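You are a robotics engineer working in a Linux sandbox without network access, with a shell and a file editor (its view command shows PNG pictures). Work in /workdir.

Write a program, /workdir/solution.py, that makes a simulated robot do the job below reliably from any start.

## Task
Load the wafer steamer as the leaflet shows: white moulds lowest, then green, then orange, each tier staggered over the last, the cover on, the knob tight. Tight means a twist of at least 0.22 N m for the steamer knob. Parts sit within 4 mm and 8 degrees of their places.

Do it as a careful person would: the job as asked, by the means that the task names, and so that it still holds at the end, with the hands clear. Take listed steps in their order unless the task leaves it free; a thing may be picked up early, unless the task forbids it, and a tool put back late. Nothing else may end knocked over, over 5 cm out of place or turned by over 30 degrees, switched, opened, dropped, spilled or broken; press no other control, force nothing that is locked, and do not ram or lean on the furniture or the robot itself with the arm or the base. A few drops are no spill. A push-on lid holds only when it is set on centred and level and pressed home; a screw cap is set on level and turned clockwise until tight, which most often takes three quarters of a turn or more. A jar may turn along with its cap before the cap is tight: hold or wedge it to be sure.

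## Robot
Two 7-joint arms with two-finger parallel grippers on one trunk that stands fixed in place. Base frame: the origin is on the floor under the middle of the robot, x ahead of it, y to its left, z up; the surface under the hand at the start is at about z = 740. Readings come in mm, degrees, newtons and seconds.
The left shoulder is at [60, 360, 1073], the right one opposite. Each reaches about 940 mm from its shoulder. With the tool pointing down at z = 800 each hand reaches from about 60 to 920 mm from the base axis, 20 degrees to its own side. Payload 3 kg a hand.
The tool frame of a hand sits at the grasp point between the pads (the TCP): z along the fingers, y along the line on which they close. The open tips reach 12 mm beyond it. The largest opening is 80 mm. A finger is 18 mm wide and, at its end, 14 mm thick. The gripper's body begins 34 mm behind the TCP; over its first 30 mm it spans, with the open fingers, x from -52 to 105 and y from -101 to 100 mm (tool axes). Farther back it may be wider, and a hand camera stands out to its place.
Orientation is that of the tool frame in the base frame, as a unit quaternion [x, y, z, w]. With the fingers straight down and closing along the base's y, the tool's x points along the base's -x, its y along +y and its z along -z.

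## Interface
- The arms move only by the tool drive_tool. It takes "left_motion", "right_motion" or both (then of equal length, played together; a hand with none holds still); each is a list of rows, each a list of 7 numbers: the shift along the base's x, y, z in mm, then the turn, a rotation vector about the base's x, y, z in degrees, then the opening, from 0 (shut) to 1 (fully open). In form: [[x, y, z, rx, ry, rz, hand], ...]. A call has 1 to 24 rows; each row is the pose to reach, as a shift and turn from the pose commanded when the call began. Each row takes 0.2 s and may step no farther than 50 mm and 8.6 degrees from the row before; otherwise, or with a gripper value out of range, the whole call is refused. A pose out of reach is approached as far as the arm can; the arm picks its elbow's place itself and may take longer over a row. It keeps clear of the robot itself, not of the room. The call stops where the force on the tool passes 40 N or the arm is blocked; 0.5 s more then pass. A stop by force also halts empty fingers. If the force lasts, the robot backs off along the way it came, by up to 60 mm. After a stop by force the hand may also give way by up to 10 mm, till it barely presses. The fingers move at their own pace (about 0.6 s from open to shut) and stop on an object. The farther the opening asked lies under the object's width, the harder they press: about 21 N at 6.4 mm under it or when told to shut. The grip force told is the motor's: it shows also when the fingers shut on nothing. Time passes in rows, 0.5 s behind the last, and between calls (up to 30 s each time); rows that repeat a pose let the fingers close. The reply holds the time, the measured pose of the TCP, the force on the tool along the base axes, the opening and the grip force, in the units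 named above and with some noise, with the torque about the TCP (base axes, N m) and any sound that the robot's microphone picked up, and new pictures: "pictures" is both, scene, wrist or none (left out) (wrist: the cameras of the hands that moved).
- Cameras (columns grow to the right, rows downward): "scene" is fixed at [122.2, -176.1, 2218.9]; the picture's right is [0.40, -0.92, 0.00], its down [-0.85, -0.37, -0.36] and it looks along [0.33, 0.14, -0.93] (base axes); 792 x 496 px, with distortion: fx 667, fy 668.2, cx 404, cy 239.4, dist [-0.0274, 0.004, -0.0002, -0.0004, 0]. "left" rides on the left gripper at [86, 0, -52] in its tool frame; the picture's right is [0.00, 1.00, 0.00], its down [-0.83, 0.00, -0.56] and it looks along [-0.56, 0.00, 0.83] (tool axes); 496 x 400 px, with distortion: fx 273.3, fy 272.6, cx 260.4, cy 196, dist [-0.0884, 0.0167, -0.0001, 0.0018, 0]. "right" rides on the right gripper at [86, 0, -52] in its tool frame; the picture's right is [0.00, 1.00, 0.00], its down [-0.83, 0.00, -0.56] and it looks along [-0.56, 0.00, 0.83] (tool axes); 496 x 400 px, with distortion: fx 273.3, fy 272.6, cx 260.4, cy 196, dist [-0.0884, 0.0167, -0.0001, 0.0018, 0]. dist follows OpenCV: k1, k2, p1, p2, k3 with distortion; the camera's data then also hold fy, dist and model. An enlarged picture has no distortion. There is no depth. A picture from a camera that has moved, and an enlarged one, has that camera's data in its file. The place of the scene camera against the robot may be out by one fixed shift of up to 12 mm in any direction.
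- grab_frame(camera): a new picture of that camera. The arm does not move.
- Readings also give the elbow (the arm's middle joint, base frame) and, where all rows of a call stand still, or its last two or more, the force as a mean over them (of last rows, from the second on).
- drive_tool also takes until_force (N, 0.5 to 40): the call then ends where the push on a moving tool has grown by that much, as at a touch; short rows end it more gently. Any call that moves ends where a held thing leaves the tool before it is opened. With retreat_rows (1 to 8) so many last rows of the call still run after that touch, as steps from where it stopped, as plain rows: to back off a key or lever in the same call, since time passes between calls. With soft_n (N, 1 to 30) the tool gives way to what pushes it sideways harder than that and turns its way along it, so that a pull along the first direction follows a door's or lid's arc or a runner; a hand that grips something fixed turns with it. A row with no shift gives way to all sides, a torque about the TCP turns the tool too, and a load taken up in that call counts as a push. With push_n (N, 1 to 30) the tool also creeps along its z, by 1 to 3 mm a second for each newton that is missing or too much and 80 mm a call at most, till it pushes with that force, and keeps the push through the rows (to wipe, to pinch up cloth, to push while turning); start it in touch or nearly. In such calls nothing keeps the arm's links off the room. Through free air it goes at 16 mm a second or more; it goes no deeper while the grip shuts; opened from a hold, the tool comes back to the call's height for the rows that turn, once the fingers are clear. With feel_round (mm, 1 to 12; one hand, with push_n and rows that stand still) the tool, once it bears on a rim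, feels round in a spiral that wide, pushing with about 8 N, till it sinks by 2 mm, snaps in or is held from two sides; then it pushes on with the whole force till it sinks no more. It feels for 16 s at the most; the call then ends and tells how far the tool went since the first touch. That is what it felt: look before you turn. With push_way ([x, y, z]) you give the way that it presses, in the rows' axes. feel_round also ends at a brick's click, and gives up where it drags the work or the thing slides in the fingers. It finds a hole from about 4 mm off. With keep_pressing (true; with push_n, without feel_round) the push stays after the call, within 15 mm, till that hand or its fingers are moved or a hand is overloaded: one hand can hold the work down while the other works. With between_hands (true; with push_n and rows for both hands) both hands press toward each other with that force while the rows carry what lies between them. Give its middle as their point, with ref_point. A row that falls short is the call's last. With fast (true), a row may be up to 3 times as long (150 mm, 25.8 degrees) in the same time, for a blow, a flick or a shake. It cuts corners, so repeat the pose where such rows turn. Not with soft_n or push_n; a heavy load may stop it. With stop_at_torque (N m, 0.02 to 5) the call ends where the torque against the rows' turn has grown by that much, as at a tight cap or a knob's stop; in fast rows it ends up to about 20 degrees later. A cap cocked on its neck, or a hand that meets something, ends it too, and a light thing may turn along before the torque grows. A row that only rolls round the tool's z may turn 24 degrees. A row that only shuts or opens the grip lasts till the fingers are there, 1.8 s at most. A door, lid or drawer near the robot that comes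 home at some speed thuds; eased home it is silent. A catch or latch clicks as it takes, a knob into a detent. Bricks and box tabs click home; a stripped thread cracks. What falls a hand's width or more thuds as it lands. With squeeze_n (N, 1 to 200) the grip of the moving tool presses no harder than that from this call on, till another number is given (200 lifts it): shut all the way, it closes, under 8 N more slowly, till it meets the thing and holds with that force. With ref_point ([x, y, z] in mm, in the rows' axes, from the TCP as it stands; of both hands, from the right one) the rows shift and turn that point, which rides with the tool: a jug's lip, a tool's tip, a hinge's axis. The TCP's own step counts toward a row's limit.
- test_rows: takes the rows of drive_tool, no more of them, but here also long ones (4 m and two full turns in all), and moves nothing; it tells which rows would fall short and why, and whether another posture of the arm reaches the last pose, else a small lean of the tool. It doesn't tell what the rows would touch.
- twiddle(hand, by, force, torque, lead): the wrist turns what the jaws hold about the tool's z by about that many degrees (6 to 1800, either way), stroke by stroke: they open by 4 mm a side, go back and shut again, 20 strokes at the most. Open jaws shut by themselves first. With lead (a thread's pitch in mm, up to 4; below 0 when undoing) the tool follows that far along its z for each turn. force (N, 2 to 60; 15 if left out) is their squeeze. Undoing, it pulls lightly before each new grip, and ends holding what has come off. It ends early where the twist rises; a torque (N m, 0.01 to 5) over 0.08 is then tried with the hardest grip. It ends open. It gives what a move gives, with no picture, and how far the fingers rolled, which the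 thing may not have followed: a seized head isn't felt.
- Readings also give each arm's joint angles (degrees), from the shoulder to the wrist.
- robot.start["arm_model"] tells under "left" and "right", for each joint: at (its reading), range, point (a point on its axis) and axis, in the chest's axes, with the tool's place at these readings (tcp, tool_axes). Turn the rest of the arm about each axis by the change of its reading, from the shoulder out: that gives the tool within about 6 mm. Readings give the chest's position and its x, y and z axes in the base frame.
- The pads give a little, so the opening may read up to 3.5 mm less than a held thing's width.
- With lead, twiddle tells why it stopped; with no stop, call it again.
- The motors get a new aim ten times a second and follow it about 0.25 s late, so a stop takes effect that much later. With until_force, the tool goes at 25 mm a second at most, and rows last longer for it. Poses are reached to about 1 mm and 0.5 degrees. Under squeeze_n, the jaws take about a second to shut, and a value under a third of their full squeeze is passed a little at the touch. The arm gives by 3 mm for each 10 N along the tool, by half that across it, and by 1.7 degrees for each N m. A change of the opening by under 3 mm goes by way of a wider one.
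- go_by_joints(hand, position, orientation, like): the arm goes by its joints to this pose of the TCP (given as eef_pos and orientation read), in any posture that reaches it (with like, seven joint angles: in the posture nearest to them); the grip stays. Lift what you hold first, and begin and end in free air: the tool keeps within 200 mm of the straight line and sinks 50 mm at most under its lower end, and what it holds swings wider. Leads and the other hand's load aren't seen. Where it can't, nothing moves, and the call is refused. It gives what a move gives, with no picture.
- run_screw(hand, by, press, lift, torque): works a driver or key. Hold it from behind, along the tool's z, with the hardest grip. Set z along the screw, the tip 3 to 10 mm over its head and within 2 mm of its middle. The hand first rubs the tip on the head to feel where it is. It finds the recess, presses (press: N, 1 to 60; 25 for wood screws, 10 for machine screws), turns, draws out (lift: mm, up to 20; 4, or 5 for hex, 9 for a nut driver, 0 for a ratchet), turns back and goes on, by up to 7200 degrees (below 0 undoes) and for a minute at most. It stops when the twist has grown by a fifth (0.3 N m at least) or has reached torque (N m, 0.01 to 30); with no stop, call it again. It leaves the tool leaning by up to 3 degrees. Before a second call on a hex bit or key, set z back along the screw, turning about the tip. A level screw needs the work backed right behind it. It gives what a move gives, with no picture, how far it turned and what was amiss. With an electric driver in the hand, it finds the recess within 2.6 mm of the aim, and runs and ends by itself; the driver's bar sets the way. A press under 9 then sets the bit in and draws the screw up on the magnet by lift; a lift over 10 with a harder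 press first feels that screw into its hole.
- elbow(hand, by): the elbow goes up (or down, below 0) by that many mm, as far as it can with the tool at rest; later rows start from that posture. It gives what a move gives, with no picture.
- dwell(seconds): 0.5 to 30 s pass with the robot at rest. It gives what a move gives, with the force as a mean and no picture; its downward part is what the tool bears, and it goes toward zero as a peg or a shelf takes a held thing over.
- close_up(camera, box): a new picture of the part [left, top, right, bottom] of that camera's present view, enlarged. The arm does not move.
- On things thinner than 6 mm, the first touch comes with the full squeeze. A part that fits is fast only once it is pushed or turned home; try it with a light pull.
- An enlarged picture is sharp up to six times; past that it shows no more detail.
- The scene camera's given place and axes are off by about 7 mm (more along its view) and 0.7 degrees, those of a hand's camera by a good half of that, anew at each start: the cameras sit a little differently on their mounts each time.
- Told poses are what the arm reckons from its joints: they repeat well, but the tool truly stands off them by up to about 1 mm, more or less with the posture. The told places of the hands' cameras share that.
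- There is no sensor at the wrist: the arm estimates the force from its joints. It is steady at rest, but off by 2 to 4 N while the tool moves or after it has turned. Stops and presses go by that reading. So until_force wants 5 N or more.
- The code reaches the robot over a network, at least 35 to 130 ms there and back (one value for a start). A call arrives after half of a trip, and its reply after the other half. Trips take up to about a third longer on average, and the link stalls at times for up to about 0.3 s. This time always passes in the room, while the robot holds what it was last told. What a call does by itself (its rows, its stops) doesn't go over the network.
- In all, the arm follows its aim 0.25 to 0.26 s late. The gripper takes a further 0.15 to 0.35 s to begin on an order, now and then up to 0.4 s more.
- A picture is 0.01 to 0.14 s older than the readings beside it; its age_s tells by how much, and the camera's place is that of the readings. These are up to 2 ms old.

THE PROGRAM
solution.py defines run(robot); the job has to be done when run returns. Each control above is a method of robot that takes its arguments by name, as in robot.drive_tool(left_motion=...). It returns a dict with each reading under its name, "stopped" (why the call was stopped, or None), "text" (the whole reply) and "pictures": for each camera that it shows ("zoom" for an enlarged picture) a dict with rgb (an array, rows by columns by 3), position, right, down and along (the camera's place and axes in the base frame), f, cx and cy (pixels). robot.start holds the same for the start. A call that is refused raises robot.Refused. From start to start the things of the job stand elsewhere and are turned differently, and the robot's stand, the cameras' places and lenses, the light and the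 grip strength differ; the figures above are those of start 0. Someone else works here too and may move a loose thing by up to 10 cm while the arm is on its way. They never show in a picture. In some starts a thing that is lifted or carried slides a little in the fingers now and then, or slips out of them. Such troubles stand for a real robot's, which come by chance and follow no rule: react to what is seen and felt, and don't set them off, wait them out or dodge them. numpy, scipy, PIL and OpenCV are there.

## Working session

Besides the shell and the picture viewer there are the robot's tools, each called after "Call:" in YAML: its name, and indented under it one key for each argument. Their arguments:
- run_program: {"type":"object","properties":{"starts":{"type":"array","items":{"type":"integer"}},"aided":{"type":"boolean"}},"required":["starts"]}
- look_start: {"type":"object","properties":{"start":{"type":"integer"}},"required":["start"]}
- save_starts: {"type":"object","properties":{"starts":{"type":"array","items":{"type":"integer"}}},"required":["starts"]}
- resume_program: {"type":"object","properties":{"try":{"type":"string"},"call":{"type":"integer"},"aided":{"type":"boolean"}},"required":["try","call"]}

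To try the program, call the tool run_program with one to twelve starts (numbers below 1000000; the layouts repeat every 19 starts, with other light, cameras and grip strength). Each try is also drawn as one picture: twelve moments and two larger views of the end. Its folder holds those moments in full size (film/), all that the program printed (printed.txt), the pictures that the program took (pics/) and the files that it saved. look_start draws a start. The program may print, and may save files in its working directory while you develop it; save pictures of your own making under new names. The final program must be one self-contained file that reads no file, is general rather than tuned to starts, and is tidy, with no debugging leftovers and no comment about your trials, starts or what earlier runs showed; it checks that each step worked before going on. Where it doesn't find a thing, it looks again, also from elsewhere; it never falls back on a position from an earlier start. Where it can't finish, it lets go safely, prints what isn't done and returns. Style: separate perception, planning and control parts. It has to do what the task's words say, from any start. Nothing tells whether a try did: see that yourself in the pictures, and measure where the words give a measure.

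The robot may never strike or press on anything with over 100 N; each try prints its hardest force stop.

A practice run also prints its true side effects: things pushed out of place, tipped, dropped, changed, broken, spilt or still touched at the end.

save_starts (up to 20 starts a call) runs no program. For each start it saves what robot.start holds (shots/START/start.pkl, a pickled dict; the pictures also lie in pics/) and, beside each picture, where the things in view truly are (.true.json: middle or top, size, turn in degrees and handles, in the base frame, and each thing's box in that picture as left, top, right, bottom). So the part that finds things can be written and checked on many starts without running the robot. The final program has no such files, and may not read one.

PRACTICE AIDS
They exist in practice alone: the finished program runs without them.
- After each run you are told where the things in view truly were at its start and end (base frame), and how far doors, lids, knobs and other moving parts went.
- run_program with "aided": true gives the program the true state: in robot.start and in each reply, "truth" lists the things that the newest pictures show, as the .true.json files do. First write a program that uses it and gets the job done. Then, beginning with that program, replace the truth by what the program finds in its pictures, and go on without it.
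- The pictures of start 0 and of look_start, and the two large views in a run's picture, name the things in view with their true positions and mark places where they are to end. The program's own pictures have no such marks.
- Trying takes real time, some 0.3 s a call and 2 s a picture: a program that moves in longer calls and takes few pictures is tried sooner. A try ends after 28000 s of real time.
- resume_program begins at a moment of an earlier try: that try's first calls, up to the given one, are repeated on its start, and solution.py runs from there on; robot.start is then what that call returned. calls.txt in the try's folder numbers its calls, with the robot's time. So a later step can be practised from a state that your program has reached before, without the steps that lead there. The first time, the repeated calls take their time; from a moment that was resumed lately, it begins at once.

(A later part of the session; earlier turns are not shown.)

View /workdir/runs/042_start538/film.png

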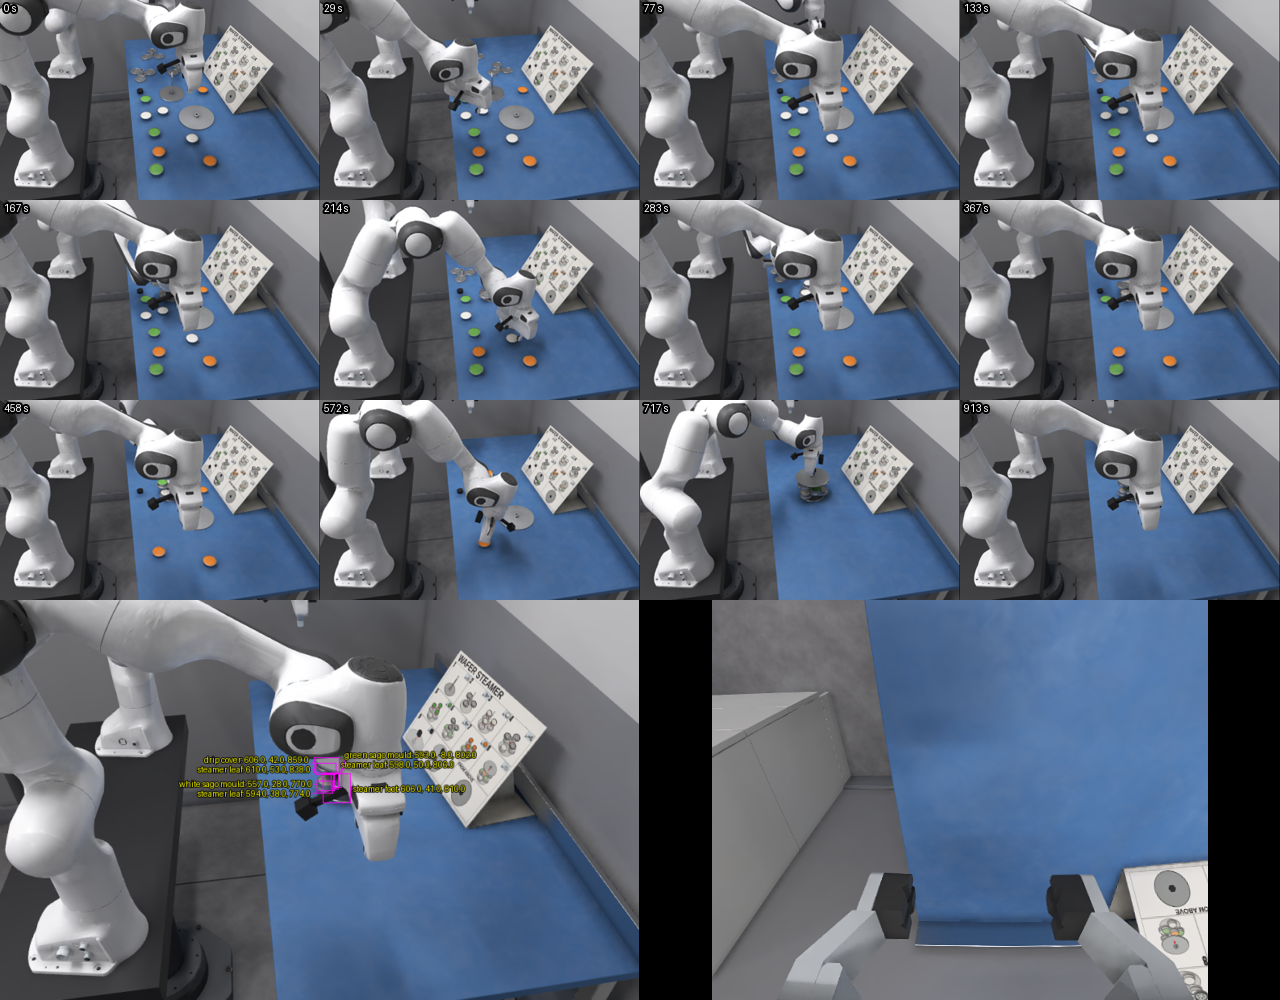

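```bash
cd /workdir && wc -l src/*.py && cat src/0_head.py && sed -n 1,420p src/3_control.py
```

```text
   239 src/0_head.py
   566 src/1_perception.py
   524 src/2_planning.py
   774 src/3_control.py
  2103 total
"""Load the wafer steamer: three staggered tiers of moulds, the cover, the knob.

Lengths are in mm, angles in degrees, forces in N. A part's own frame has its origin
in the middle of its underside, with z up.
"""
import contextlib
import copy
import functools
import itertools
from dataclasses import dataclass, field, replace

import cv2
import numpy as np
from scipy import ndimage
from scipy.optimize import least_squares
from scipy.spatial.transform import Rotation

# =====================================================================================
# Geometry of the parts and of the hand
# =====================================================================================

NOMINAL_TABLE_Z = 740.0
TIER_COLOURS = ("white", "green", "orange")
UP = np.array([0.0, 0.0, 1.0])

COLLAR_TOP, HEX_TOP, ROD_TOP = 18.0, 110.0, 140.0
HEX_RADIUS, THREAD_RADIUS, TIP_RADIUS, THREAD_PITCH = 5.75, 4.0, 3.0, 1.25
SEAT_DISTANCE, LOBE_RADIUS, PLATE_TOP, SEAT_RING_TOP = 50.0, 33.0, 3.0, 7.0
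TIER_HEIGHT, HUB_RADIUS, BORE_RADIUS = 32.0, 12.0, 6.1
COVER_SEAT, KNOB_SEAT, KNOB_START = 108.0, 130.0, 137.5     # heights of their undersides
FILLING_RADIUS, FILLING_TOP = 22.8, 17.3
TIGHT_TWIST = 0.22                                          # N m


def about_z(angle):
    return Rotation.from_rotvec(np.multiply.outer(angle, UP), degrees=True).as_matrix()


def about_y(angle):
    return Rotation.from_rotvec(np.multiply.outer(angle, [0.0, 1.0, 0.0]), degrees=True).as_matrix()


def heading(angle):
    """Level unit vector(s) at this angle from the x axis."""
    angle = np.radians(angle)
    return np.stack([np.cos(angle), np.sin(angle), np.zeros_like(angle)], axis=-1)


def bearing(vector):
    return float(np.degrees(np.arctan2(vector[1], vector[0])))


def wrap(angle, period=360.0):
    return (angle + period / 2) % period - period / 2


def level_distance(a, b):
    return np.linalg.norm(np.asarray(a)[..., :2] - np.asarray(b)[..., :2], axis=-1)


def at_height(point, z):
    return np.array([point[0], point[1], z], float)


def circle(radius, z, count=48, centre=(0, 0, 0), arc=(0, 360), hole=False):
    """An outline: rows of a point and of the direction that leads off the material."""
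    out = heading(arc[0] + (np.arange(count) + 0.5) * (arc[1] - arc[0]) / count)
    return np.hstack([centre + radius * out + z * UP, -out if hole else out])


def hexagon(radius, z, hole=False):
    """Outline of a hexagon with a corner on the x axis."""
    side = np.repeat(np.arange(6) * 60.0, 6)
    share = np.tile(np.linspace(0.1, 0.9, 6), 6)[:, None]
    points = radius * ((1 - share) * heading(side) + share * heading(side + 60)) + z * UP
    return np.hstack([points, heading(side + (210 if hole else 30))])


def knob_outline(z):
    angle = np.arange(0.0, 360.0, 5.0)
    radius = 16.8 + 1.2 * np.cos(np.radians(6 * angle))
    lean = np.degrees(np.arctan2(7.2 * np.sin(np.radians(6 * angle)), radius))
    return np.hstack([radius[:, None] * heading(angle) + z * UP, heading(angle + lean)])


def lobe_outline(angle, filled=False):
    centre = SEAT_DISTANCE * heading(angle)
    if filled:
        return circle(LOBE_RADIUS, PLATE_TOP, 28, centre, (angle - 82, angle + 82))
    holes = [circle(2.8, PLATE_TOP, 8, centre + 14 * heading(angle + 30 + 60 * k), hole=True) for k in range(6)]
    return np.vstack([circle(LOBE_RADIUS, PLATE_TOP, 40, centre, (angle - 130, angle + 130)), *holes])


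def cylinder(radius, bottom, top, centre=(0, 0, 0)):
    """Points on the side and the top of an upright cylinder."""
    step = min(radius, 10.0)
    rings = [(radius, z) for z in np.arange(top, bottom - 0.1, -step)] + [(radius, bottom)]
    rings += [(r, top) for r in np.arange(radius - 14, 0, -14)]
    return np.vstack([circle(r, z, max(8, int(0.7 * r)), centre)[:, :3] for r, z in rings])


@dataclass(frozen=True, eq=False)
class Kind:
    """The shape of one kind of part, and where the pads take it."""
    name: str
    radius: float
    height: float
    disc: tuple             # radius and height of the circle by which it is spotted
    outline: np.ndarray     # edges that stand out against the table
    solids: tuple
    symmetry: float = 0.0   # the turn that leaves it the same; 0 if it is round
    grip_height: float = 0.0
    grip_width: float = 0.0
    opening: float = 0.0


LOBES = (0.0, 120.0, 240.0)
FOOT = Kind("foot", 68.0, ROD_TOP, (66.0, 5.0), circle(66.0, 5.0, 72),
            (cylinder(68, 0, 5), cylinder(HEX_RADIUS, 5, HEX_TOP), cylinder(THREAD_RADIUS, HEX_TOP, ROD_TOP)),
            symmetry=60.0, grip_height=50.0, grip_width=10.0, opening=40.0)
LEAF = Kind("leaf", 83.0, TIER_HEIGHT, (LOBE_RADIUS, PLATE_TOP),
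            np.vstack([lobe_outline(a) for a in LOBES] + [hexagon(BORE_RADIUS, TIER_HEIGHT, hole=True)]),
            (cylinder(HUB_RADIUS, 0, TIER_HEIGHT),
             *(cylinder(LOBE_RADIUS, 0, SEAT_RING_TOP, SEAT_DISTANCE * heading(a)) for a in LOBES)),
            symmetry=120.0, grip_height=23.5, grip_width=24.0, opening=46.0)
MOULD = Kind("mould", 26.5, 18.0, (26.5, 18.0), circle(26.5, 18.0), (cylinder(26.5, 0, 18),),
             grip_height=16.0, grip_width=53.0, opening=68.0)
COVER = Kind("cover", 86.0, 22.0, (85.0, 3.5),
             np.vstack([circle(85.0, 3.5, 72), circle(4.5, 21.3, 16, hole=True)]),
             (cylinder(86, 0, 4), cylinder(55, 4, 7), cylinder(13, 7, 22)),
             grip_height=20.0, grip_width=26.0, opening=48.0)
KNOB = Kind("knob", 18.0, 20.0, (16.8, 20.0), knob_outline(20.0), (cylinder(18, 0, 20),),
            symmetry=60.0, grip_height=13.0, grip_width=32.0, opening=52.0)

PAD_CENTRE = np.array([0.0, 0.0, 3.0])
CAMERA_MOUNT = np.array([86.0, 0.0, -52.0])
CAMERA_AXIS = np.array([-0.562, 0.0, 0.827])
FULL_OPENING = 80.0

# Boxes in the tool frame, each as its x, y and z range.
HAND_BOXES = np.array([
    [(-21, 21), (-104, 104), (-130, -34)],      # body
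    [(-26, 26), (-60, 60), (-112, -62)],
    [(-32, 32), (-32, 32), (-112, -88)],        # flange
    [(-52, -20), (-26, 26), (-84, -44)],        # box on the back
    [(28, 58), (-6, 6), (-100, -76)],           # camera bar
    [(58, 85), (-6, 6), (-88, -66)],
    [(76, 113), (-14, 14), (-82, -46)],         # camera
    [(-45, 45), (-45, 45), (-260, -110)],       # wrist
    [(0, 85), (0, 90), (-160, -110)],
], float)


def finger_boxes(opening):
    half = opening / 2
    return np.array([box for sign in (-1, 1) for box in (
        [(-9, 9), sorted((sign * half, sign * (half + 14))), (-8, 12)],
        [(-11, 11), sorted((sign * (half + 6), sign * (half + 27))), (-36, -8)])], float)


@dataclass(eq=False)
class Part:
    """A part and where it was seen."""
    kind: Kind
    position: np.ndarray
    yaw: float = 0.0
    tints: list = field(default_factory=list)
    lean: tuple = (0.0, 0.0, 0.0)       # a rotation vector, for a part that has fallen onto something

    @property
    def perched(self):
        return any(self.lean)

    @property
    def rotation(self):
        return Rotation.from_rotvec(self.lean, degrees=True).as_matrix() @ about_z(self.yaw)

    @property
    def colour(self):
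        return colour_name(self.tints) if self.tints else None

    @property
    def colour_in_doubt(self):
        return all(weight < 0.01 for _, _, weight in self.tints)

    @property
    def top(self):
        return self.position + self.kind.height * self.rotation[:, 2]

    @property
    def upright_position(self):
        """Where the part would stand if it were swung upright about its grip."""
        return self.position + self.kind.grip_height * (self.rotation[:, 2] - UP)

    @property
    def lobes(self):
        return self.position + SEAT_DISTANCE * heading(self.yaw + np.array(LOBES))

    @property
    def solids(self):
        return [self.position + solid @ self.rotation.T for solid in self.kind.solids]

    def is_at(self, position, yaw=None):
        turn = 0.0 if yaw is None else wrap(self.yaw - yaw, self.kind.symmetry)
        return (level_distance(self.position, position) < 3 and abs(self.position[2] - position[2]) < 3
                and np.linalg.norm(self.lean) < 4 and abs(turn) < 8)


@dataclass(frozen=True, eq=False)
class ToolPose:
    """A pose of the tool with the closing line level.

    At yaw 0 the camera is on the robot's side; the yaw is not wrapped, so that it tells
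    which way round the wrist has turned. A positive tilt raises the camera's side.
    """
    position: np.ndarray
    yaw: float = 0.0
    tilt: float = 0.0

    @property
    def rotation(self):
        return tool_rotation(self.yaw, self.tilt)

    def shifted(self, by):
        return replace(self, position=self.position + by)

    def raised(self, by):
        return self.shifted(by * UP)


def tool_rotation(yaw, tilt):
    return about_z(yaw) @ about_y(tilt) @ np.diag([-1.0, 1.0, -1.0])


def pose_with(tool_point, at, yaw, tilt):
    """The pose that brings a point of the tool frame to a place."""
    return ToolPose(at - tool_rotation(yaw, tilt) @ tool_point, yaw, tilt)


# =====================================================================================
# Control
# =====================================================================================

TRIES = 8
WRIST_EASE = np.array([-160.0, 70.0])       # the last joint's range, less room for a stroke
UPRIGHT_POSTURE = [-10.0, -5.0, 0.0, 130.0, 0.0, 55.0, -10.0]
LIFT = 45.0             # clears every loose part
HEIGHT_DOUBT = 3.5      # the most by which a seen or felt height may be off


class Setback(Exception):
    """A step did not work out; it may be tried again."""


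def require(condition, trouble):
    if not condition:
        raise Setback(trouble)


class Arm:
    """One arm with its gripper and its camera."""

    def __init__(self, robot, side):
        self.robot, self.side = robot, side
        self.outward = 1.0 if side == "left" else -1.0
        self.reply = robot.start
        self.kinematics = Kinematics(robot.start["arm_model"][side], robot.start["chest position"],
                                     robot.start["chest axes"])
        self.aim = ToolPose(self.reading("eef_pos"))     # the pose last commanded
        self.aim_rotation = self.rotation
        self.opening = FULL_OPENING
        self.load = None
        self.last_loaded_at = None
        self.picture = None                              # the last full one
        self.mounting_error = np.zeros(6)
        self.dazzled = False
        self.table_z = NOMINAL_TABLE_Z

    def call(self, control, **arguments):
        try:
            return getattr(self.robot, control)(**arguments)
        except self.robot.Refused as refusal:
            raise Setback(f"{control} was refused: {refusal}") from refusal

    def reading(self, name):
        return np.array(self.reply[f"{self.side}_{name}"], float)

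    @property
    def rotation(self):
        return Rotation.from_quat(self.reading("orientation")).as_matrix()

    @property
    def pose(self):
        rotation = self.rotation
        yaw = self.aim.yaw + wrap(bearing(rotation[:, 1]) - 90 - self.aim.yaw)
        return ToolPose(self.reading("eef_pos"), yaw, float(np.degrees(np.arctan2(rotation[2, 0], -rotation[2, 2]))))

    @property
    def elbow_swing(self):
        """The roll of the upper arm; it creeps up over many moves."""
        return abs(self.reading("joint angles")[2])

    @property
    def wrist_yaw(self):
        """The last joint's share in the tool's yaw."""
        return self.outward * self.reading("joint angles")[-1]

    @property
    def held_pose(self):
        return self.pose.position + self.rotation @ self.load.offset, self.rotation @ self.load.rotation

    def hold(self, part, position, rotation):
        """Note where the held part is, given its pose in the base frame."""
        self.load = Load(part, (position - self.pose.position) @ self.rotation, self.rotation.T @ rotation)

    def check_load(self):
        if not self.load:
            return
        self.last_loaded_at = self.pose.position
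        if self.reading("width") < self.load.kind.grip_width - 8 or "left the tool" in (self.reply["stopped"] or ""):
            name, self.load = self.load.kind.name, None
            raise Setback(f"the {name} left the fingers")

    # ----- moving -----

    def drive(self, poses, **options):
        """One call through these poses; returns why it was stopped, or None."""
        rows = [np.concatenate([pose.position - self.aim.position,
                                Rotation.from_matrix(pose.rotation @ self.aim_rotation.T).as_rotvec(degrees=True),
                                [self.opening / FULL_OPENING]]).tolist() for pose in poses]
        self.reply = self.call("drive_tool", **{f"{self.side}_motion": rows}, **options)
        if self.reply["stopped"] or np.linalg.norm(self.reading("eef_pos") - poses[-1].position) > 6:
            self.aim = between(self.aim, poses[-1], 0.5)
            self.adopt_pose()
            return self.reply["stopped"] or "out of reach"
        self.aim, self.aim_rotation = poses[-1], poses[-1].rotation
        return None

    def adopt_pose(self, share=1.0):
        """Draw the record of the commanded pose toward the measured one."""
        turn = Rotation.from_matrix(self.rotation @ self.aim_rotation.T).as_rotvec()
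        self.aim = between(self.aim, self.pose, share)
        self.aim_rotation = Rotation.from_rotvec(share * turn).as_matrix() @ self.aim_rotation

    def stand(self, rows=1, **options):
        still = [[0.0] * 6 + [self.opening / FULL_OPENING]] * rows
        self.reply = self.call("drive_tool", **{f"{self.side}_motion": still}, **options)

    def set_opening(self, opening):
        if opening != self.opening:
            self.opening = opening
            self.stand()

    def move(self, *corners, step=40.0):
        """Move through free air."""
        poses = pace([self.aim, *corners], min(step, 28.0) if self.load else step)
        for first in range(0, len(poses), 24):
            stopped = self.drive(poses[first:first + 24])
            self.check_load()
            require(not stopped, f"the {self.side} arm was held up: {stopped}")
        self.adopt_pose(0.15)

    def rise_to(self, height):
        """Move straight up until the tool is this high over the table."""
        rise = self.table_z + height - self.aim.position[2]
        if rise > 0:
            self.move(self.aim.raised(rise), step=20)

    def right_elbow(self):
        """Take up the same pose with the elbow upright."""
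        self.reply = self.call("go_by_joints", hand=self.side, position=self.aim.position.tolist(),
                               orientation=Rotation.from_matrix(self.aim.rotation).as_quat().tolist(),
                               like=UPRIGHT_POSTURE)
        self.adopt_pose()

    def feel_to(self, pose):
        """Move slowly until the pose or a light touch; returns how far above the pose the tool ends."""
        start, way = self.aim, pose.position - self.aim.position
        count = int(np.clip(np.linalg.norm(way) / 4, 2, 24))
        if self.drive([between(start, pose, (k + 1) / count) for k in range(count)], until_force=8.0):
            self.check_load()
            self.aim = between(start, pose, (self.pose.position - start.position) @ way / max(way @ way, 1.0))
            self.aim_rotation = self.aim.rotation
        self.check_load()
        return self.pose.position[2] - pose.position[2]

    def feel_round(self):
        """Let a held part that bears on the rod's tip find it with its bore."""
        self.stand(2, push_n=8.0, feel_round=4.0, push_way=[0, 0, -1])
        self.adopt_pose()
        self.check_load()

    def twiddle(self, by):
        """Spin the knob clockwise down its thread, by this many degrees or until it meets the cover."""
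        before, self.load = self.wrist_yaw, None
        self.reply = self.call("twiddle", hand=self.side, by=by, torque=0.2, lead=THREAD_PITCH)
        self.aim = replace(self.aim, yaw=self.aim.yaw + self.wrist_yaw - before)
        self.adopt_pose()
        self.opening = KNOB.opening

    def wring(self):
        """Turn the knob on by a little, pressing the steamer down so that it stays; returns the twist."""
        self.set_opening(0.0)
        start, pressed = self.aim, self.aim.raised(-4)
        self.drive([between(start, pressed, share) for share in (0.4, 0.7, 1.0, 1.0)]
                   + [replace(pressed, yaw=pressed.yaw - turn) for turn in (3, 6, 9, 12)])
        strained = self.reading("wrist_torque")[2]
        self.set_opening(KNOB.opening)
        twist = strained - self.reading("wrist_torque")[2]
        self.move(replace(start, yaw=self.aim.yaw))
        return twist

    # ----- looking -----

    def camera_box(self, points):
        """The part of the camera's picture that holds these points, with some room around them."""
        along = self.rotation @ CAMERA_AXIS
        right = self.rotation[:, 1]
        picture = dict(self.picture, position=self.pose.position + self.rotation @ CAMERA_MOUNT,
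                       right=right, down=np.cross(along, right), along=along)
        pixels = View(picture, self.mounting_error).project(points)
        size = np.array(self.picture["rgb"].shape[1::-1])
        half = np.clip(((np.ptp(pixels, axis=0) + 24) / size).max(), 1 / 6, 1) * size / 2
        middle = np.clip((pixels.min(axis=0) + pixels.max(axis=0)) / 2, half, size - half)
        return [int(v) for v in (*(middle - half), *(middle + half))]

    def look(self, at=None):
        """A new view; enlarged around the points `at` if these are given."""
        if at is None:
            self.stand(pictures="wrist")
            picture = self.picture = self.reply["pictures"][self.side]
        else:
            self.stand()
            picture = self.call("close_up", camera=self.side, box=self.camera_box(at))["pictures"]["zoom"]
        self.check_load()
        view = View(picture, self.mounting_error)
        if self.load and at is not None:        # a small part's rim shows between the fingers
            return view
        margin = 1.0 if self.mounting_error.any() else 4.0
        return view.behind(hand_solids(self.pose.position, self.rotation, float(self.reading("width")), margin))

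    def look_at(self, kind, position):
        """A view of a part close by, enlarged if it is small."""
        return self.look(position + cylinder(kind.radius + 4, -4, kind.height + 4) if kind.radius < 30 else None)

    def look_in_hand(self):
        """Measure anew how the held part sits between the pads."""
        view = self.look_at(self.load.kind, self.held_pose[0])
        match = fit_close(view, self.load.kind, *self.held_pose)
        require(match.convincing, f"the held {self.load.kind.name} is not seen well")
        self.hold(self.load.part, match.position, match.rotation)
        return view


class Job:
    """The steps of the leaflet."""

    def __init__(self, robot):
        self.world = World()
        self.arms = [Arm(robot, "left"), Arm(robot, "right")]
        self.busy_arm = self.carrier = self.arms[0]
        self.taken = None       # the part that the carrier picked up, until it is seen to have arrived

    @property
    def steamer(self):
        return self.world.steamer

    # ----- getting about -----

    def by_nearness(self, point):
        return sorted(self.arms, key=lambda arm: level_distance(arm.kinematics.shoulder, point))

    def busy_first(self):
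        return sorted(self.arms, key=lambda arm: (arm.dazzled, arm is not self.busy_arm))

    def follow_route(self, arm, pose):
        arm.move(*plan_route(arm.kinematics, arm.pose, pose, self.world.obstacles(), arm.load))

    def park(self, arm):
        rest = ToolPose(np.array([540.0, 470.0 * arm.outward, self.world.table_z + 310]))
        if np.linalg.norm(arm.pose.position - rest.position) > 10 or abs(arm.pose.yaw) > 5:
            self.follow_route(arm, rest)
            if arm.elbow_swing > 25:
                arm.right_elbow()

    def travel(self, arm, pose):
        for other in self.arms:
            if other is not arm:
                self.park(other)
        self.busy_arm = arm
        if not arm.load:
            arm.opening = FULL_OPENING
            if arm.elbow_swing > 60:
                self.park(arm)
        self.follow_route(arm, pose)

    # ----- looking at the table -----

    def sweep(self, arm, shift=0.0):
        """Views of the arm's half of the table."""
        views = []
        for x, y, height in ((400, 470, 310), (620, 440, 290), (620, 110, 290), (420, 110, 310)):
            station = np.array([x + shift, (y - shift) * arm.outward, self.world.table_z + height])
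            self.travel(arm, ToolPose(station, shift * arm.outward))
            views.append(arm.look())
            self.world.note_parts(views[-1], arm.table_z)
        return views

    def calibrate(self, arm, views):
        """Look at the nearest parts from all round to learn how the camera sits on the hand."""
        easy = arm.kinematics.easy_spot
        marks = [p.position for p in self.world.parts if p.kind in (LEAF, MOULD)] or [easy]
        nearest = min(marks, key=lambda p: level_distance(p, easy))
        spot = at_height(easy + np.clip(nearest - easy, -200, [130, 200, 0]), self.world.table_z)
        for yaw, tilt in ((60, 0), (60, 36), (-50, 0), (-130, 40), (-150, 0)):
            yaw *= arm.outward
            pose = ToolPose(spot - 35 * heading(yaw) * (tilt == 0) + 190 * UP, yaw, tilt)
            if arm.kinematics.reaches(pose):
                self.travel(arm, pose)
                views.append(arm.look())
        result = calibrate(views, arm.table_z)
        require(result, f"the {arm.side} camera sees too few parts")
        arm.mounting_error, arm.table_z = result
        arm.dazzled = np.mean([view.colours.dazzled for view in views]) > 0.5

    def survey(self):
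        seen = []
        for arm in self.arms[::-1]:
            views = self.sweep(arm)
            self.calibrate(arm, views)
            seen += [(view, arm.table_z) for view in views]
        heights = [arm.table_z for arm in self.arms]
        require(np.ptp(heights) < 5, "the two cameras disagree about the table's height")
        self.world.table_z = np.mean(heights)
        self.world.parts = []
        for view, table_z in seen:
            self.world.note_parts(view, table_z)
        self.world.note_table([view for view, _ in seen])
        self.world.steamer = Steamer(self.find(FOOT)[0].position)

    def find(self, kind, colour=None):
        """The loose parts of this sort; if the map has none, the table is searched from ever other places."""
        for shift, arm in itertools.product((0.0, 40.0), self.busy_first()):
            if colour:
                self.read_colours(shift)
            if self.world.loose(kind, colour):
                break
            self.sweep(arm, shift)
        require(self.world.loose(kind, colour), f"no {colour or 'loose'} {kind.name} is to be seen")
        return self.world.loose(kind, colour)

    def read_colours(self, shift):
        """Show the moulds that only a dazzled camera has seen to the other one."""
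        for arm, part in itertools.product(self.arms, self.world.loose(MOULD)):
            if part.colour_in_doubt and not arm.dazzled:
                if pose := plan_glance(arm.kinematics, self.world, part.position, shift / 2):
                    self.travel(arm, pose)
                    self.world.note_parts(arm.look(), arm.table_z)

    # ----- looking at the steamer -----

    def locate_steamer(self, arm, view):
        """Fit the steamer's topmost wide part in a view; returns whether it was found."""
        steamer = self.steamer
        outline, height, yaw = steamer.top_outline()
        origin = steamer.origin(arm.table_z, height)
        past_moulds = view.behind(steamer.solids_above(arm.table_z, origin[2] + PLATE_TOP))
        outermost = outline[level_distance(outline, (0, 0)) > FOOT.disc[0] - 0.5]
        steamer.in_doubt = True
        for sight, edges, reach, turn, least in ((past_moulds, outline, 8, 8, 0.65), (view, outermost, 8, 8, 0.55),
                                                 (view, outline, 8, 8, 0.5), (view, outline, 110, 30, 0.7)):
            match = fit_level(sight, edges, origin, yaw or 0.0, reach, 0 if yaw is None else turn)
            if match.convincing and match.support > least:
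                steamer.in_doubt = level_distance(match.position, origin) > 8
                steamer.centre = match.position
                if yaw is not None:
                    steamer.leaf_yaws[-1] = match.yaw
                return True
        return False

    def sight_steamer(self, arm, near_yaw):
        """Bring the camera straight over the rod, wherever the steamer stands by now; returns a view of it all."""
        steamer = self.steamer
        for _ in range(4):
            top = steamer.origin(arm.table_z, ROD_TOP + 25 * steamer.knob_on)
            pose = plan_view(arm.kinematics, self.world, top, 130.0, (44.0, 34.0, 20.0), near_yaw)
            require(pose, "the camera cannot be brought over the rod")
            self.travel(arm, pose.raised(steamer.top_outline()[1]))
            view = arm.look()
            require(self.locate_steamer(arm, view), "the steamer is not seen")
            if not steamer.in_doubt:
                arm.move(pose.shifted(at_height(steamer.centre - view.position, 0)))
                return view
        raise Setback("the steamer does not stay in its place")

    def settle_doubt(self):
        if self.steamer and self.steamer.in_doubt:
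            arm = self.by_nearness(self.steamer.centre)[0]
            with contextlib.suppress(Setback):      # a fallen part may hide it
                self.sight_steamer(arm, arm.aim.yaw)

    def look_down_rod(self, arm, near_yaw):
        """Measure the rod's place and the turn of its hexagon."""
        steamer = self.steamer
        overview = self.sight_steamer(arm, near_yaw)
        rough_yaw = steamer.leaf_yaws[-1] - 60.0 * steamer.top_tier if steamer.leaf_yaws else 0.0
        if steamer.covered:
            self.centre_rod(arm, circle(TIP_RADIUS, ROD_TOP), 0)
        elif len(steamer.leaf_yaws) < len(TIER_COLOURS):
            seen_yaw = self.centre_rod(arm, hexagon(HEX_RADIUS, HEX_TOP), 30)
            steamer.hex_yaw = rough_yaw + wrap(seen_yaw - rough_yaw, 60.0)
        else:       # the top hub hides the hexagon, but the middle leaf was squared on it
            self.centre_rod(arm, hexagon(BORE_RADIUS, COLLAR_TOP + len(TIER_COLOURS) * TIER_HEIGHT, hole=True), 30)
            past_top_tier = overview.behind(steamer.solids_above(arm.table_z, steamer.tier_origin(arm.table_z, 2)[2]))
            middle = fit_level(past_top_tier, steamer.leaf_outline(1), steamer.tier_origin(arm.table_z, 1),
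                               rough_yaw + 60.0, 8, 8)
            if middle.convincing and middle.support > 0.7:
                steamer.hex_yaw = middle.yaw - 60.0

    def centre_rod(self, arm, outline, turn):
        """Fit an outline round the rod in an enlarged view; returns its yaw."""
        origin = self.steamer.origin(arm.table_z)
        match = fit_rod(arm.look(origin + circle(8, outline[0, 2])[:, :3]), outline, origin, turn)
        require(match.convincing, "the rod is not seen well")
        self.steamer.centre = match.position
        return match.yaw

    # ----- handling -----

    def choose(self, kind, colour, goal, goal_yaw=None, arms=None):
        """An arm and its way to bring a part to the goal. If need be, the part is first moved into its reach."""
        arms = arms or self.arms
        for _ in range(2):
            parts = sorted(self.find(kind, colour), key=lambda part: level_distance(part.position, goal))
            options = [(arm, plan) for arm in arms for part in parts
                       if (plan := plan_transfer(arm.kinematics, self.world, part, goal, goal_yaw))]
            if options:
                return max(options, key=lambda o: o[1].score + 0.7 * (o[0] is self.busy_arm) - 3 * o[0].dazzled
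                           - level_distance(o[1].part.position, goal) / 1500)
            self.move_on_table((giver, plan_relay(giver.kinematics, taker.kinematics, self.world, part, goal))
                               for part, giver, taker in itertools.product(parts, self.arms, arms))
        raise Setback(f"the {kind.name} cannot be brought to its place")

    def move_on_table(self, options):
        """Carry out the first of these (arm, transfer or None) that there is."""
        arm, plan = next((option for option in options if option[1]), (None, None))
        require(plan, "a part or its place is out of reach")
        self.pick(arm, plan.part, plan.pick)
        self.set_down(arm, plan.goal, plan.place.yaw)

    def pick(self, arm, part, pose):
        """Lift a part with about this grip; returns a view of it in the hand."""
        kind, planned, world = part.kind, replace(part), self.world
        self.travel(arm, pose.raised(70))
        view = arm.look()
        if not part.perched:
            world.note_parts(view, arm.table_z)
            require(part in world.parts, f"the {kind.name} is no longer where it was")
            part.position = at_height(part.position, arm.table_z)
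```

```bash
cd /workdir && sed -n 420,780p src/3_control.py
```

```text
            part.position = at_height(part.position, arm.table_z)
        match = fit_standing(view, kind, part.position, part.rotation)
        if not match.convincing:
            world.forget(part)
            raise Setback(f"the {kind.name} is not seen where it was")
        turn = wrap(match.yaw - planned.yaw, kind.symmetry) if kind.symmetry else 0.0
        pose = replace(pose.shifted(match.position - planned.position), yaw=pose.yaw + turn)
        require(level_distance(match.position, planned.position) < 15 and abs(turn) < 12
                and clearance(pose, kind.opening, world.obstacles(part)) > 1.5,
                f"things round the {kind.name} are not as they were")
        arm.opening = kind.opening
        arm.move(pose.raised(32))
        require(arm.feel_to(pose) < 2, f"the fingers met something above the {kind.name}")
        arm.set_opening(0.0)
        world.forget(part)
        if abs(arm.reading("width") - kind.grip_width) > 5:
            arm.set_opening(kind.opening)
            raise Setback(f"the fingers missed the {kind.name}")
        self.taken, self.carrier = part, arm
        arm.hold(part, match.position, match.rotation)
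        arm.move(pose.raised(LIFT), step=15)
        return arm.look_in_hand()

    def release(self, arm, height):
        """Let go and rise to this height over the table."""
        kind, arm.load = arm.load.kind, None
        arm.set_opening(kind.opening)
        arm.rise_to(height)

    def set_down(self, arm, spot, tool_yaw):
        """Stand the held part on the table."""
        spot = at_height(spot, arm.table_z)
        self.travel(arm, arm.load.pose_for(spot + LIFT * UP, tool_yaw))
        arm.feel_to(arm.load.pose_for(spot - 3 * UP, tool_yaw))
        self.world.parts.append(Part(arm.load.kind, spot, bearing(arm.held_pose[1][:, 0]), arm.load.part.tints))
        self.taken = None
        self.release(arm, 90.0)

    def put_aside(self, arm):
        plan = plan_put_aside(arm.kinematics, self.world, arm.load, arm.aim)
        require(plan, f"there is no room to put the {arm.load.kind.name} down")
        self.set_down(arm, *plan)

    def look_down_on(self, spot, at=None):
        """An arm and its two views of a spot, from a little apart; enlarged around the points `at`, if given."""
        for arm in self.busy_first():
            aside = 45 * heading(bearing(spot - arm.kinematics.shoulder) + 90)
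            poses = [plan_view(arm.kinematics, self.world, at_height(target, arm.table_z), 270.0,
                               (26.0, 20.0, 34.0, 10.0), arm.aim.yaw) for target in (spot - aside, spot + aside)]
            if all(poses):
                views = []
                for pose in sorted(poses, key=lambda p: level_distance(p.position, arm.aim.position)):
                    self.travel(arm, pose)
                    views.append(arm.look(at))
                return arm, views
        raise Setback("no camera can be brought over the spot")

    def identify_fallen(self, lost, sightings):
        """Take a closer look at what may be the lost part; returns it if it lies on something, else None."""
        sightings = [s for s in sightings if s.colour == lost.colour and not self.world.explains(s, 11.0)]
        for _ in range(5):
            if not sightings:
                break
            rough = sightings[0]
            sightings = [s for s in sightings if level_distance(s.top, rough.top) > 10]
            arm, views = self.look_down_on(rough.top, np.vstack(rough.solids))
            match = fit_perched(views, rough)
            fallen = replace(perched_part(lost.kind, match), tints=lost.tints)
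            if (match.support > 0.65 and not self.world.explains(fallen, 6.0)
                    and (match.lean > 5 or match.position[2] > arm.table_z + 2)):
                return fallen
        return None

    def retrieve(self, place=None, yaw=None):
        """See that a part that was lost on its way stands on the table.

        Returns True if it is at its place instead, which is reckoned from the foot.
        """
        part, world = self.taken, self.world
        if part is None:
            return False
        count, stop = len(world.loose(part.kind, part.colour)), self.carrier.last_loaded_at
        way_back = (part.position - stop) * min(1.0, 60.0 / (level_distance(part.position, stop) + 1.0))
        for spot in (stop + way_back, self.steamer.centre, part.position):
            arm, views = self.look_down_on(spot)
            if level_distance(spot, self.steamer.centre) < 150:
                self.locate_steamer(arm, views[0])
                self.settle_doubt()
            if fallen := self.identify_fallen(part, find_perched(views, part.kind, world.supports(spot), arm.table_z)):
                if place is not None and fallen.is_at(self.steamer.origin(self.busy_arm.table_z) + place, yaw):
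                    return True
                self.rescue(fallen)
                break
            for view in views:
                world.note_parts(view, arm.table_z)
            if len(world.loose(part.kind, part.colour)) > count:
                break
        self.taken = None
        return False

    def rescue(self, part):
        for arm in self.busy_first():
            if pose := plan_rescue(arm.kinematics, self.world, part):
                self.pick(arm, part, pose)
                return self.put_aside(arm)
        raise Setback(f"the fallen {part.kind.name} cannot be gripped")

    def nudge(self, arm, kind, pose, goal):
        """Take the foot or a leaf from beside the rod, move the tool to the goal and let go."""
        self.travel(arm, replace(pose, position=at_height(pose.position, arm.table_z + ROD_TOP + 37)))
        arm.opening = kind.opening
        require(arm.feel_to(pose) < 3, "the fingers met something beside the rod")
        arm.set_opening(0.0)
        arm.move(goal, step=5)
        arm.set_opening(kind.opening)
        arm.rise_to(ROD_TOP + 35)

    def square_top_leaf(self, arm, near_yaw):
        """Turn a loaded leaf by its hub until it lies in the middle of its play on the rod."""
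        steamer = self.steamer
        for _ in range(3):
            if abs(steamer.skew) < 2.5:
                return
            over_moulds = steamer.tier_origin(arm.table_z, steamer.top_tier) + 10 * UP
            pose = plan_grip_on_rod(arm.kinematics, self.world, LEAF, over_moulds)
            require(pose, "the leaf is out of reach")
            self.nudge(arm, LEAF, pose, grip_pose(LEAF, over_moulds, pose.yaw - steamer.skew, pose.tilt))
            self.look_down_rod(arm, near_yaw)
        require(abs(steamer.skew) < 6, "the leaf stays askew on the rod")

    def fetch_for_rod(self, kind, height, tier=None):
        """Hold a part just over the rod, a leaf turned as its tier needs; returns the arm."""
        steamer = self.steamer
        arm, plan = self.choose(kind, None, steamer.origin(self.world.table_z, height))
        self.look_down_rod(arm, plan.place.yaw)
        self.square_top_leaf(arm, plan.place.yaw)
        yaw = steamer.leaf_yaw(tier) if kind is LEAF else None
        arm, plan = self.choose(kind, None, steamer.origin(self.world.table_z, height), yaw, [arm])
        self.pick(arm, plan.part, plan.pick)
        self.travel(arm, arm.load.pose_for(steamer.origin(arm.table_z, ROD_TOP + 20), plan.place.yaw, yaw))
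        arm.look_in_hand()
        arm.move(arm.load.pose_for(steamer.origin(arm.table_z, ROD_TOP + 5), plan.place.yaw, yaw))
        return arm

    def slide_down(self, arm, height, slack=5.0):
        """Lower the held part along the rod until it rests with its underside within `slack` of this height."""
        kind, yaw = arm.load.kind, arm.aim.yaw
        for twist in (0, 4, -4, 8, -8, 0):
            arm.feel_to(arm.aim.raised(arm.table_z + height - 5.5 - arm.held_pose[0][2]))
            reached = arm.held_pose[0][2] - arm.table_z
            require(reached > height - 4, f"nothing bears the {kind.name}")
            if reached < height + slack:
                return
            if kind is LEAF and reached < ROD_TOP - 8:
                arm.drive([replace(arm.aim.raised(3), yaw=yaw), replace(arm.aim.raised(3), yaw=yaw + twist)])
            else:
                arm.feel_round()
                self.steamer.centre = arm.held_pose[0]      # the rod may have been drawn along
                slack = max(slack, HEIGHT_DOUBT)
        raise Setback(f"the {kind.name} does not go down the rod")

    def check_placed(self, arm, kind, goal, yaws=(0.0,)):
        """See that a part is on the rod, turned to about one of these yaws; returns its yaw."""
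        view = arm.look()
        match = best_supported(fit_standing(view, kind, goal, about_z(yaw)) for yaw in yaws)
        require(match.convincing and level_distance(match.position, goal) < 4,
                f"the {kind.name} is not seen in its place")
        return match.yaw

    def check_seated(self, arm, tier, seat):
        steamer = self.steamer
        goal = steamer.seat(arm.table_z, tier, seat)
        view = arm.look_at(MOULD, goal).behind(steamer.solids_above(arm.table_z, goal[2] + 15))
        if not shows_mould_at(view, goal):      # the leaf has play on the rod and may have turned with it
            self.sight_steamer(arm, arm.aim.yaw)
            require(shows_mould_at(view, steamer.seat(arm.table_z, tier, seat)), "the mould is not seen in its seat")

    # ----- the steps -----

    def make_room(self):
        """Move aside what the steamer would hem in, and shift the foot if it cannot be loaded where it is."""
        world, kinematics = self.world, [arm.kinematics for arm in self.arms]
        self.retrieve()
        nearest = self.by_nearness(self.steamer.centre)[0]
        self.look_down_rod(nearest, -100 * nearest.outward)
        site = plan_site(kinematics, world)
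        if level_distance(site, self.steamer.centre) > 1:
            for part in parts_in_the_way(kinematics, world, site):
                if can_take(kinematics, world, part):
                    self.clear_away(part, site)
            self.slide_foot(nearest, site)
        for part in parts_in_the_way(kinematics, world, site):
            self.clear_away(part, site)

    def clear_away(self, part, site):
        near = (part.position + self.by_nearness(site)[0].kinematics.easy_spot) / 2
        self.move_on_table((arm, plan_transfer(arm.kinematics, self.world, part, spot))
                           for spot in spare_spots(self.world.with_steamer(Steamer(site)), part, near)
                           for arm in self.by_nearness(part.position))

    def slide_foot(self, arm, site):
        foot = Part(FOOT, self.steamer.origin(arm.table_z), self.steamer.hex_yaw)
        pose = best_pose(pick_options(arm.kinematics, self.world, foot, GRIP_TILTS[FOOT],
                                      self.world.obstacles(steamer_from=np.inf)))
        require(pose, "the foot is out of reach")
        self.nudge(arm, FOOT, pose, pose.shifted(at_height(site - foot.position, 0)))
        self.steamer.centre = site
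        self.look_down_rod(arm, pose.yaw)

    def add_leaf(self, tier):
        steamer, height = self.steamer, COLLAR_TOP + tier * TIER_HEIGHT
        yaw = steamer.leaf_yaw(tier)
        if not self.retrieve(height * UP, yaw):
            arm = self.fetch_for_rod(LEAF, height, tier)
            self.slide_down(arm, height)
            self.release(arm, ROD_TOP + 35)
            yaws = steamer.leaf_yaw(tier) + span(21, 7)      # it has play, and the foot may have turned with it
            yaw = self.check_placed(arm, LEAF, steamer.origin(arm.table_z, height), yaws)
        steamer.leaf_yaws.append(yaw)

    def add_mould(self, tier, seat):
        steamer, colour = self.steamer, TIER_COLOURS[tier]
        if not self.retrieve(steamer.seat(0.0, tier, seat) - steamer.origin(0.0)):
            arm, plan = self.choose(MOULD, colour, steamer.seat(self.world.table_z, tier, seat))
            view = self.pick(arm, plan.part, plan.pick)
            plan.part.tints.append(mould_tint(view, arm.held_pose[0]))
            require(plan.part.colour == colour, f"the mould is not {colour}")
            self.travel(arm, arm.load.pose_for(plan.goal + 100 * UP, plan.place.yaw))
            require(self.locate_steamer(arm, arm.look().behind(Part(MOULD, arm.held_pose[0]).solids)),
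                    "the seat is not seen")
            goal = steamer.seat(arm.table_z, tier, seat)
            require(level_distance(goal, plan.goal) < 12, "the seat has moved")
            arm.look_in_hand()
            pose = arm.load.pose_for(goal, plan.place.yaw)
            arm.move(pose.raised(95))
            require(arm.feel_to(pose) < 4, "the mould met something above its seat")
            self.release(arm, ROD_TOP + 35)
            self.check_seated(arm, tier, seat)
        steamer.filled.add((tier, seat))

    def add_cover(self):
        if not self.retrieve(COVER_SEAT * UP):
            arm = self.fetch_for_rod(COVER, COVER_SEAT)
            self.slide_down(arm, COVER_SEAT)
            self.release(arm, ROD_TOP + 45)
            self.check_placed(arm, COVER, self.steamer.origin(arm.table_z, COVER_SEAT))
        self.steamer.covered = True

    def add_knob(self):
        if not self.retrieve(KNOB_START * UP):
            arm = self.fetch_for_rod(KNOB, KNOB_START)
            self.slide_down(arm, KNOB_START, slack=2.1)
            arm.twiddle(360.0)
            self.centre_on_knob(arm)
        self.steamer.knob_on = True

    def centre_on_knob(self, arm):
        """Bring the open fingers round the knob, each pad across two lobes; returns its gap to the cover."""
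        expected = self.steamer.origin(arm.table_z, (KNOB_SEAT + KNOB_START) / 2)
        if np.linalg.norm(arm.pose.position - expected) > 30:
            self.sight_steamer(arm, arm.aim.yaw)
            expected = at_height(self.steamer.centre, expected[2])
            pose = plan_grip_on_rod(arm.kinematics, self.world, KNOB, expected)
            require(pose, "the knob is out of reach")
            self.travel(arm, pose.raised(30))
        match = fit_knob(arm.look_at(KNOB, expected), expected)
        require(match.support > 0.6, "the knob is not seen on the rod")
        self.steamer.centre = match.position
        yaw = arm.aim.yaw + np.clip(arm.wrist_yaw, *sorted(arm.outward * WRIST_EASE)) - arm.wrist_yaw
        arm.opening = KNOB.opening
        arm.move(grip_pose(KNOB, match.position, yaw + wrap(match.yaw - yaw, KNOB.symmetry), 0.0))
        return match.position[2] - arm.table_z - KNOB_SEAT

    def tighten_knob(self):
        """Spin the knob down, then wring it until the twists read clearly over what is asked.

        Single readings are noisy, so their surplus is summed. Less of it will do once the knob
        is seen to have followed the fingers well beyond where it met the cover.
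        """
        arm, surplus, followed = self.busy_arm, 0.0, 0.0
        gap = self.centre_on_knob(arm)
        loose = gap > THREAD_PITCH
        for _ in range(16):
            if loose or gap > HEIGHT_DOUBT:
                arm.twiddle(float(np.clip(360 * gap / THREAD_PITCH + 150, 180, 1080)))
                before, gap = gap, self.centre_on_knob(arm)
                loose, followed = THREAD_PITCH < gap < before - 0.6, 0.0        # still high and still sinking
                continue
            yaw, twist = arm.aim.yaw, arm.wring()
            gap, loose = self.centre_on_knob(arm), twist < TIGHT_TWIST / 2
            followed += wrap(yaw - arm.aim.yaw, KNOB.symmetry)
            surplus = max(0.0, surplus + min(twist - TIGHT_TWIST, 0.25))
            if twist > TIGHT_TWIST and surplus > (0.1 if followed > 16 else 0.3):
                print(f"The knob went {followed:.0f} degrees past the cover; its last twist read {twist:.2f} N m.")
                return arm.rise_to(ROD_TOP + 70)
        raise Setback("the knob does not get tight")

    def steps(self):
        steps = [("survey", self.survey, ()), ("making room", self.make_room, ())]
        for tier, colour in enumerate(TIER_COLOURS):
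            steps.append((f"leaf {tier + 1}", self.add_leaf, (tier,)))
            steps += [(f"{colour} mould {seat + 1}", self.add_mould, (tier, seat)) for seat in range(len(LOBES))]
        return steps + [("cover", self.add_cover, ()), ("knob", self.add_knob, ()),
                        ("tightening", self.tighten_knob, ())]

    def recover(self):
        """Get clear and put down what is held."""
        arm = self.busy_arm
        if not arm.load and not arm.opening:
            arm.set_opening(FULL_OPENING / 2)
        arm.rise_to(ROD_TOP + 70)
        if not arm.kinematics.reaches(arm.aim):
            easy = ToolPose(at_height(arm.kinematics.easy_spot, arm.aim.position[2]), 0.0, arm.aim.tilt)
            arm.move(between(arm.aim, easy, 0.25))
        if arm.load:
            self.put_aside(arm)
        elif not self.taken:
            arm.opening = FULL_OPENING
            self.world.note_parts(arm.look(), arm.table_z)
        self.settle_doubt()

    def attempt(self, name, action, arguments):
        """Try a step until it works; returns whether it did."""
        self.world.failed_poses = []
        for count in range(TRIES):
            try:
                if count:
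                    self.recover()
                action(*arguments)
                self.taken = None
                return True
            except (Setback, ValueError, cv2.error) as setback:     # the latter two: a degenerate fit
                print(f"{name}: {setback}")
                self.world.failed_poses.append(self.busy_arm.aim)
        return False

    def finish(self):
        """Leave with empty hands, clear of everything."""
        if self.busy_arm.load:
            self.recover()
        for arm in self.arms:
            arm.rise_to(ROD_TOP + 70)
            self.park(arm)


def run(robot):
    job = Job(robot)
    steps = job.steps()
    while steps and job.attempt(*steps[0]):
        steps.pop(0)
    job.attempt("clearing the hands", job.finish, ())
    if steps:
        print("Not done:", ", ".join(name for name, _, _ in steps))
    else:
        print("The steamer is loaded and its knob is tight.")
```

```bash
cd /workdir && ls runs/042_start538 runs/042_start538/pics | head -30; tail -60 runs/042_start538/calls.txt | cut -c1-260
```

```text
runs/042_start538:
calls.txt
film
film.png
pics
printed.txt
solution.py

runs/042_start538/pics:
000_left.json
000_left.png
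000_right.json
000_right.png
000_scene.json
000_scene.png
004_right.json
004_right.png
006_right.json
006_right.png
009_right.json
009_right.png
011_right.json
011_right.png
014_right.json
014_right.png
016_right.json
016_right.png
019_right.json
019_right.png
021_right.json
313 661.1 s drive_tool
314 661.2 s close_up
315 663.8 s drive_tool
316 664.6 s drive_tool
317 666.3 s drive_tool
318 668.3 s drive_tool
319 670.0 s drive_tool
320 671.8 s drive_tool
321 672.5 s drive_tool
322 672.6 s close_up
323 675.7 s drive_tool
324 676.5 s drive_tool
325 676.6 s close_up
326 678.3 s drive_tool
327 679.7 s drive_tool
328 709.0 s twiddle
329 709.8 s drive_tool
330 709.9 s close_up
331 712.8 s drive_tool
332 713.6 s drive_tool
333 713.7 s close_up
334 716.7 s drive_tool
335 784.4 s twiddle
336 785.1 s drive_tool
337 785.2 s close_up
338 790.1 s drive_tool
339 864.3 s twiddle
340 865.1 s drive_tool
341 865.2 s close_up
342 868.4 s drive_tool
343 870.0 s drive_tool
344 872.2 s drive_tool
345 873.8 s drive_tool
346 874.6 s drive_tool
347 875.4 s drive_tool
348 875.4 s close_up
349 878.4 s drive_tool
350 880.1 s drive_tool
351 882.2 s drive_tool
352 883.8 s drive_tool
353 884.6 s drive_tool
354 885.4 s drive_tool
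355 885.5 s close_up
356 888.1 s drive_tool
357 889.8 s drive_tool
358 891.9 s drive_tool
359 893.5 s drive_tool
360 894.3 s drive_tool
361 895.0 s drive_tool
362 895.1 s close_up
363 897.5 s drive_tool
364 899.2 s drive_tool
365 901.4 s drive_tool
366 903.0 s drive_tool
367 903.7 s drive_tool
368 904.5 s drive_tool
369 904.6 s close_up
370 907.0 s drive_tool
371 908.8 s drive_tool
372 913.0 s drive_tool
```

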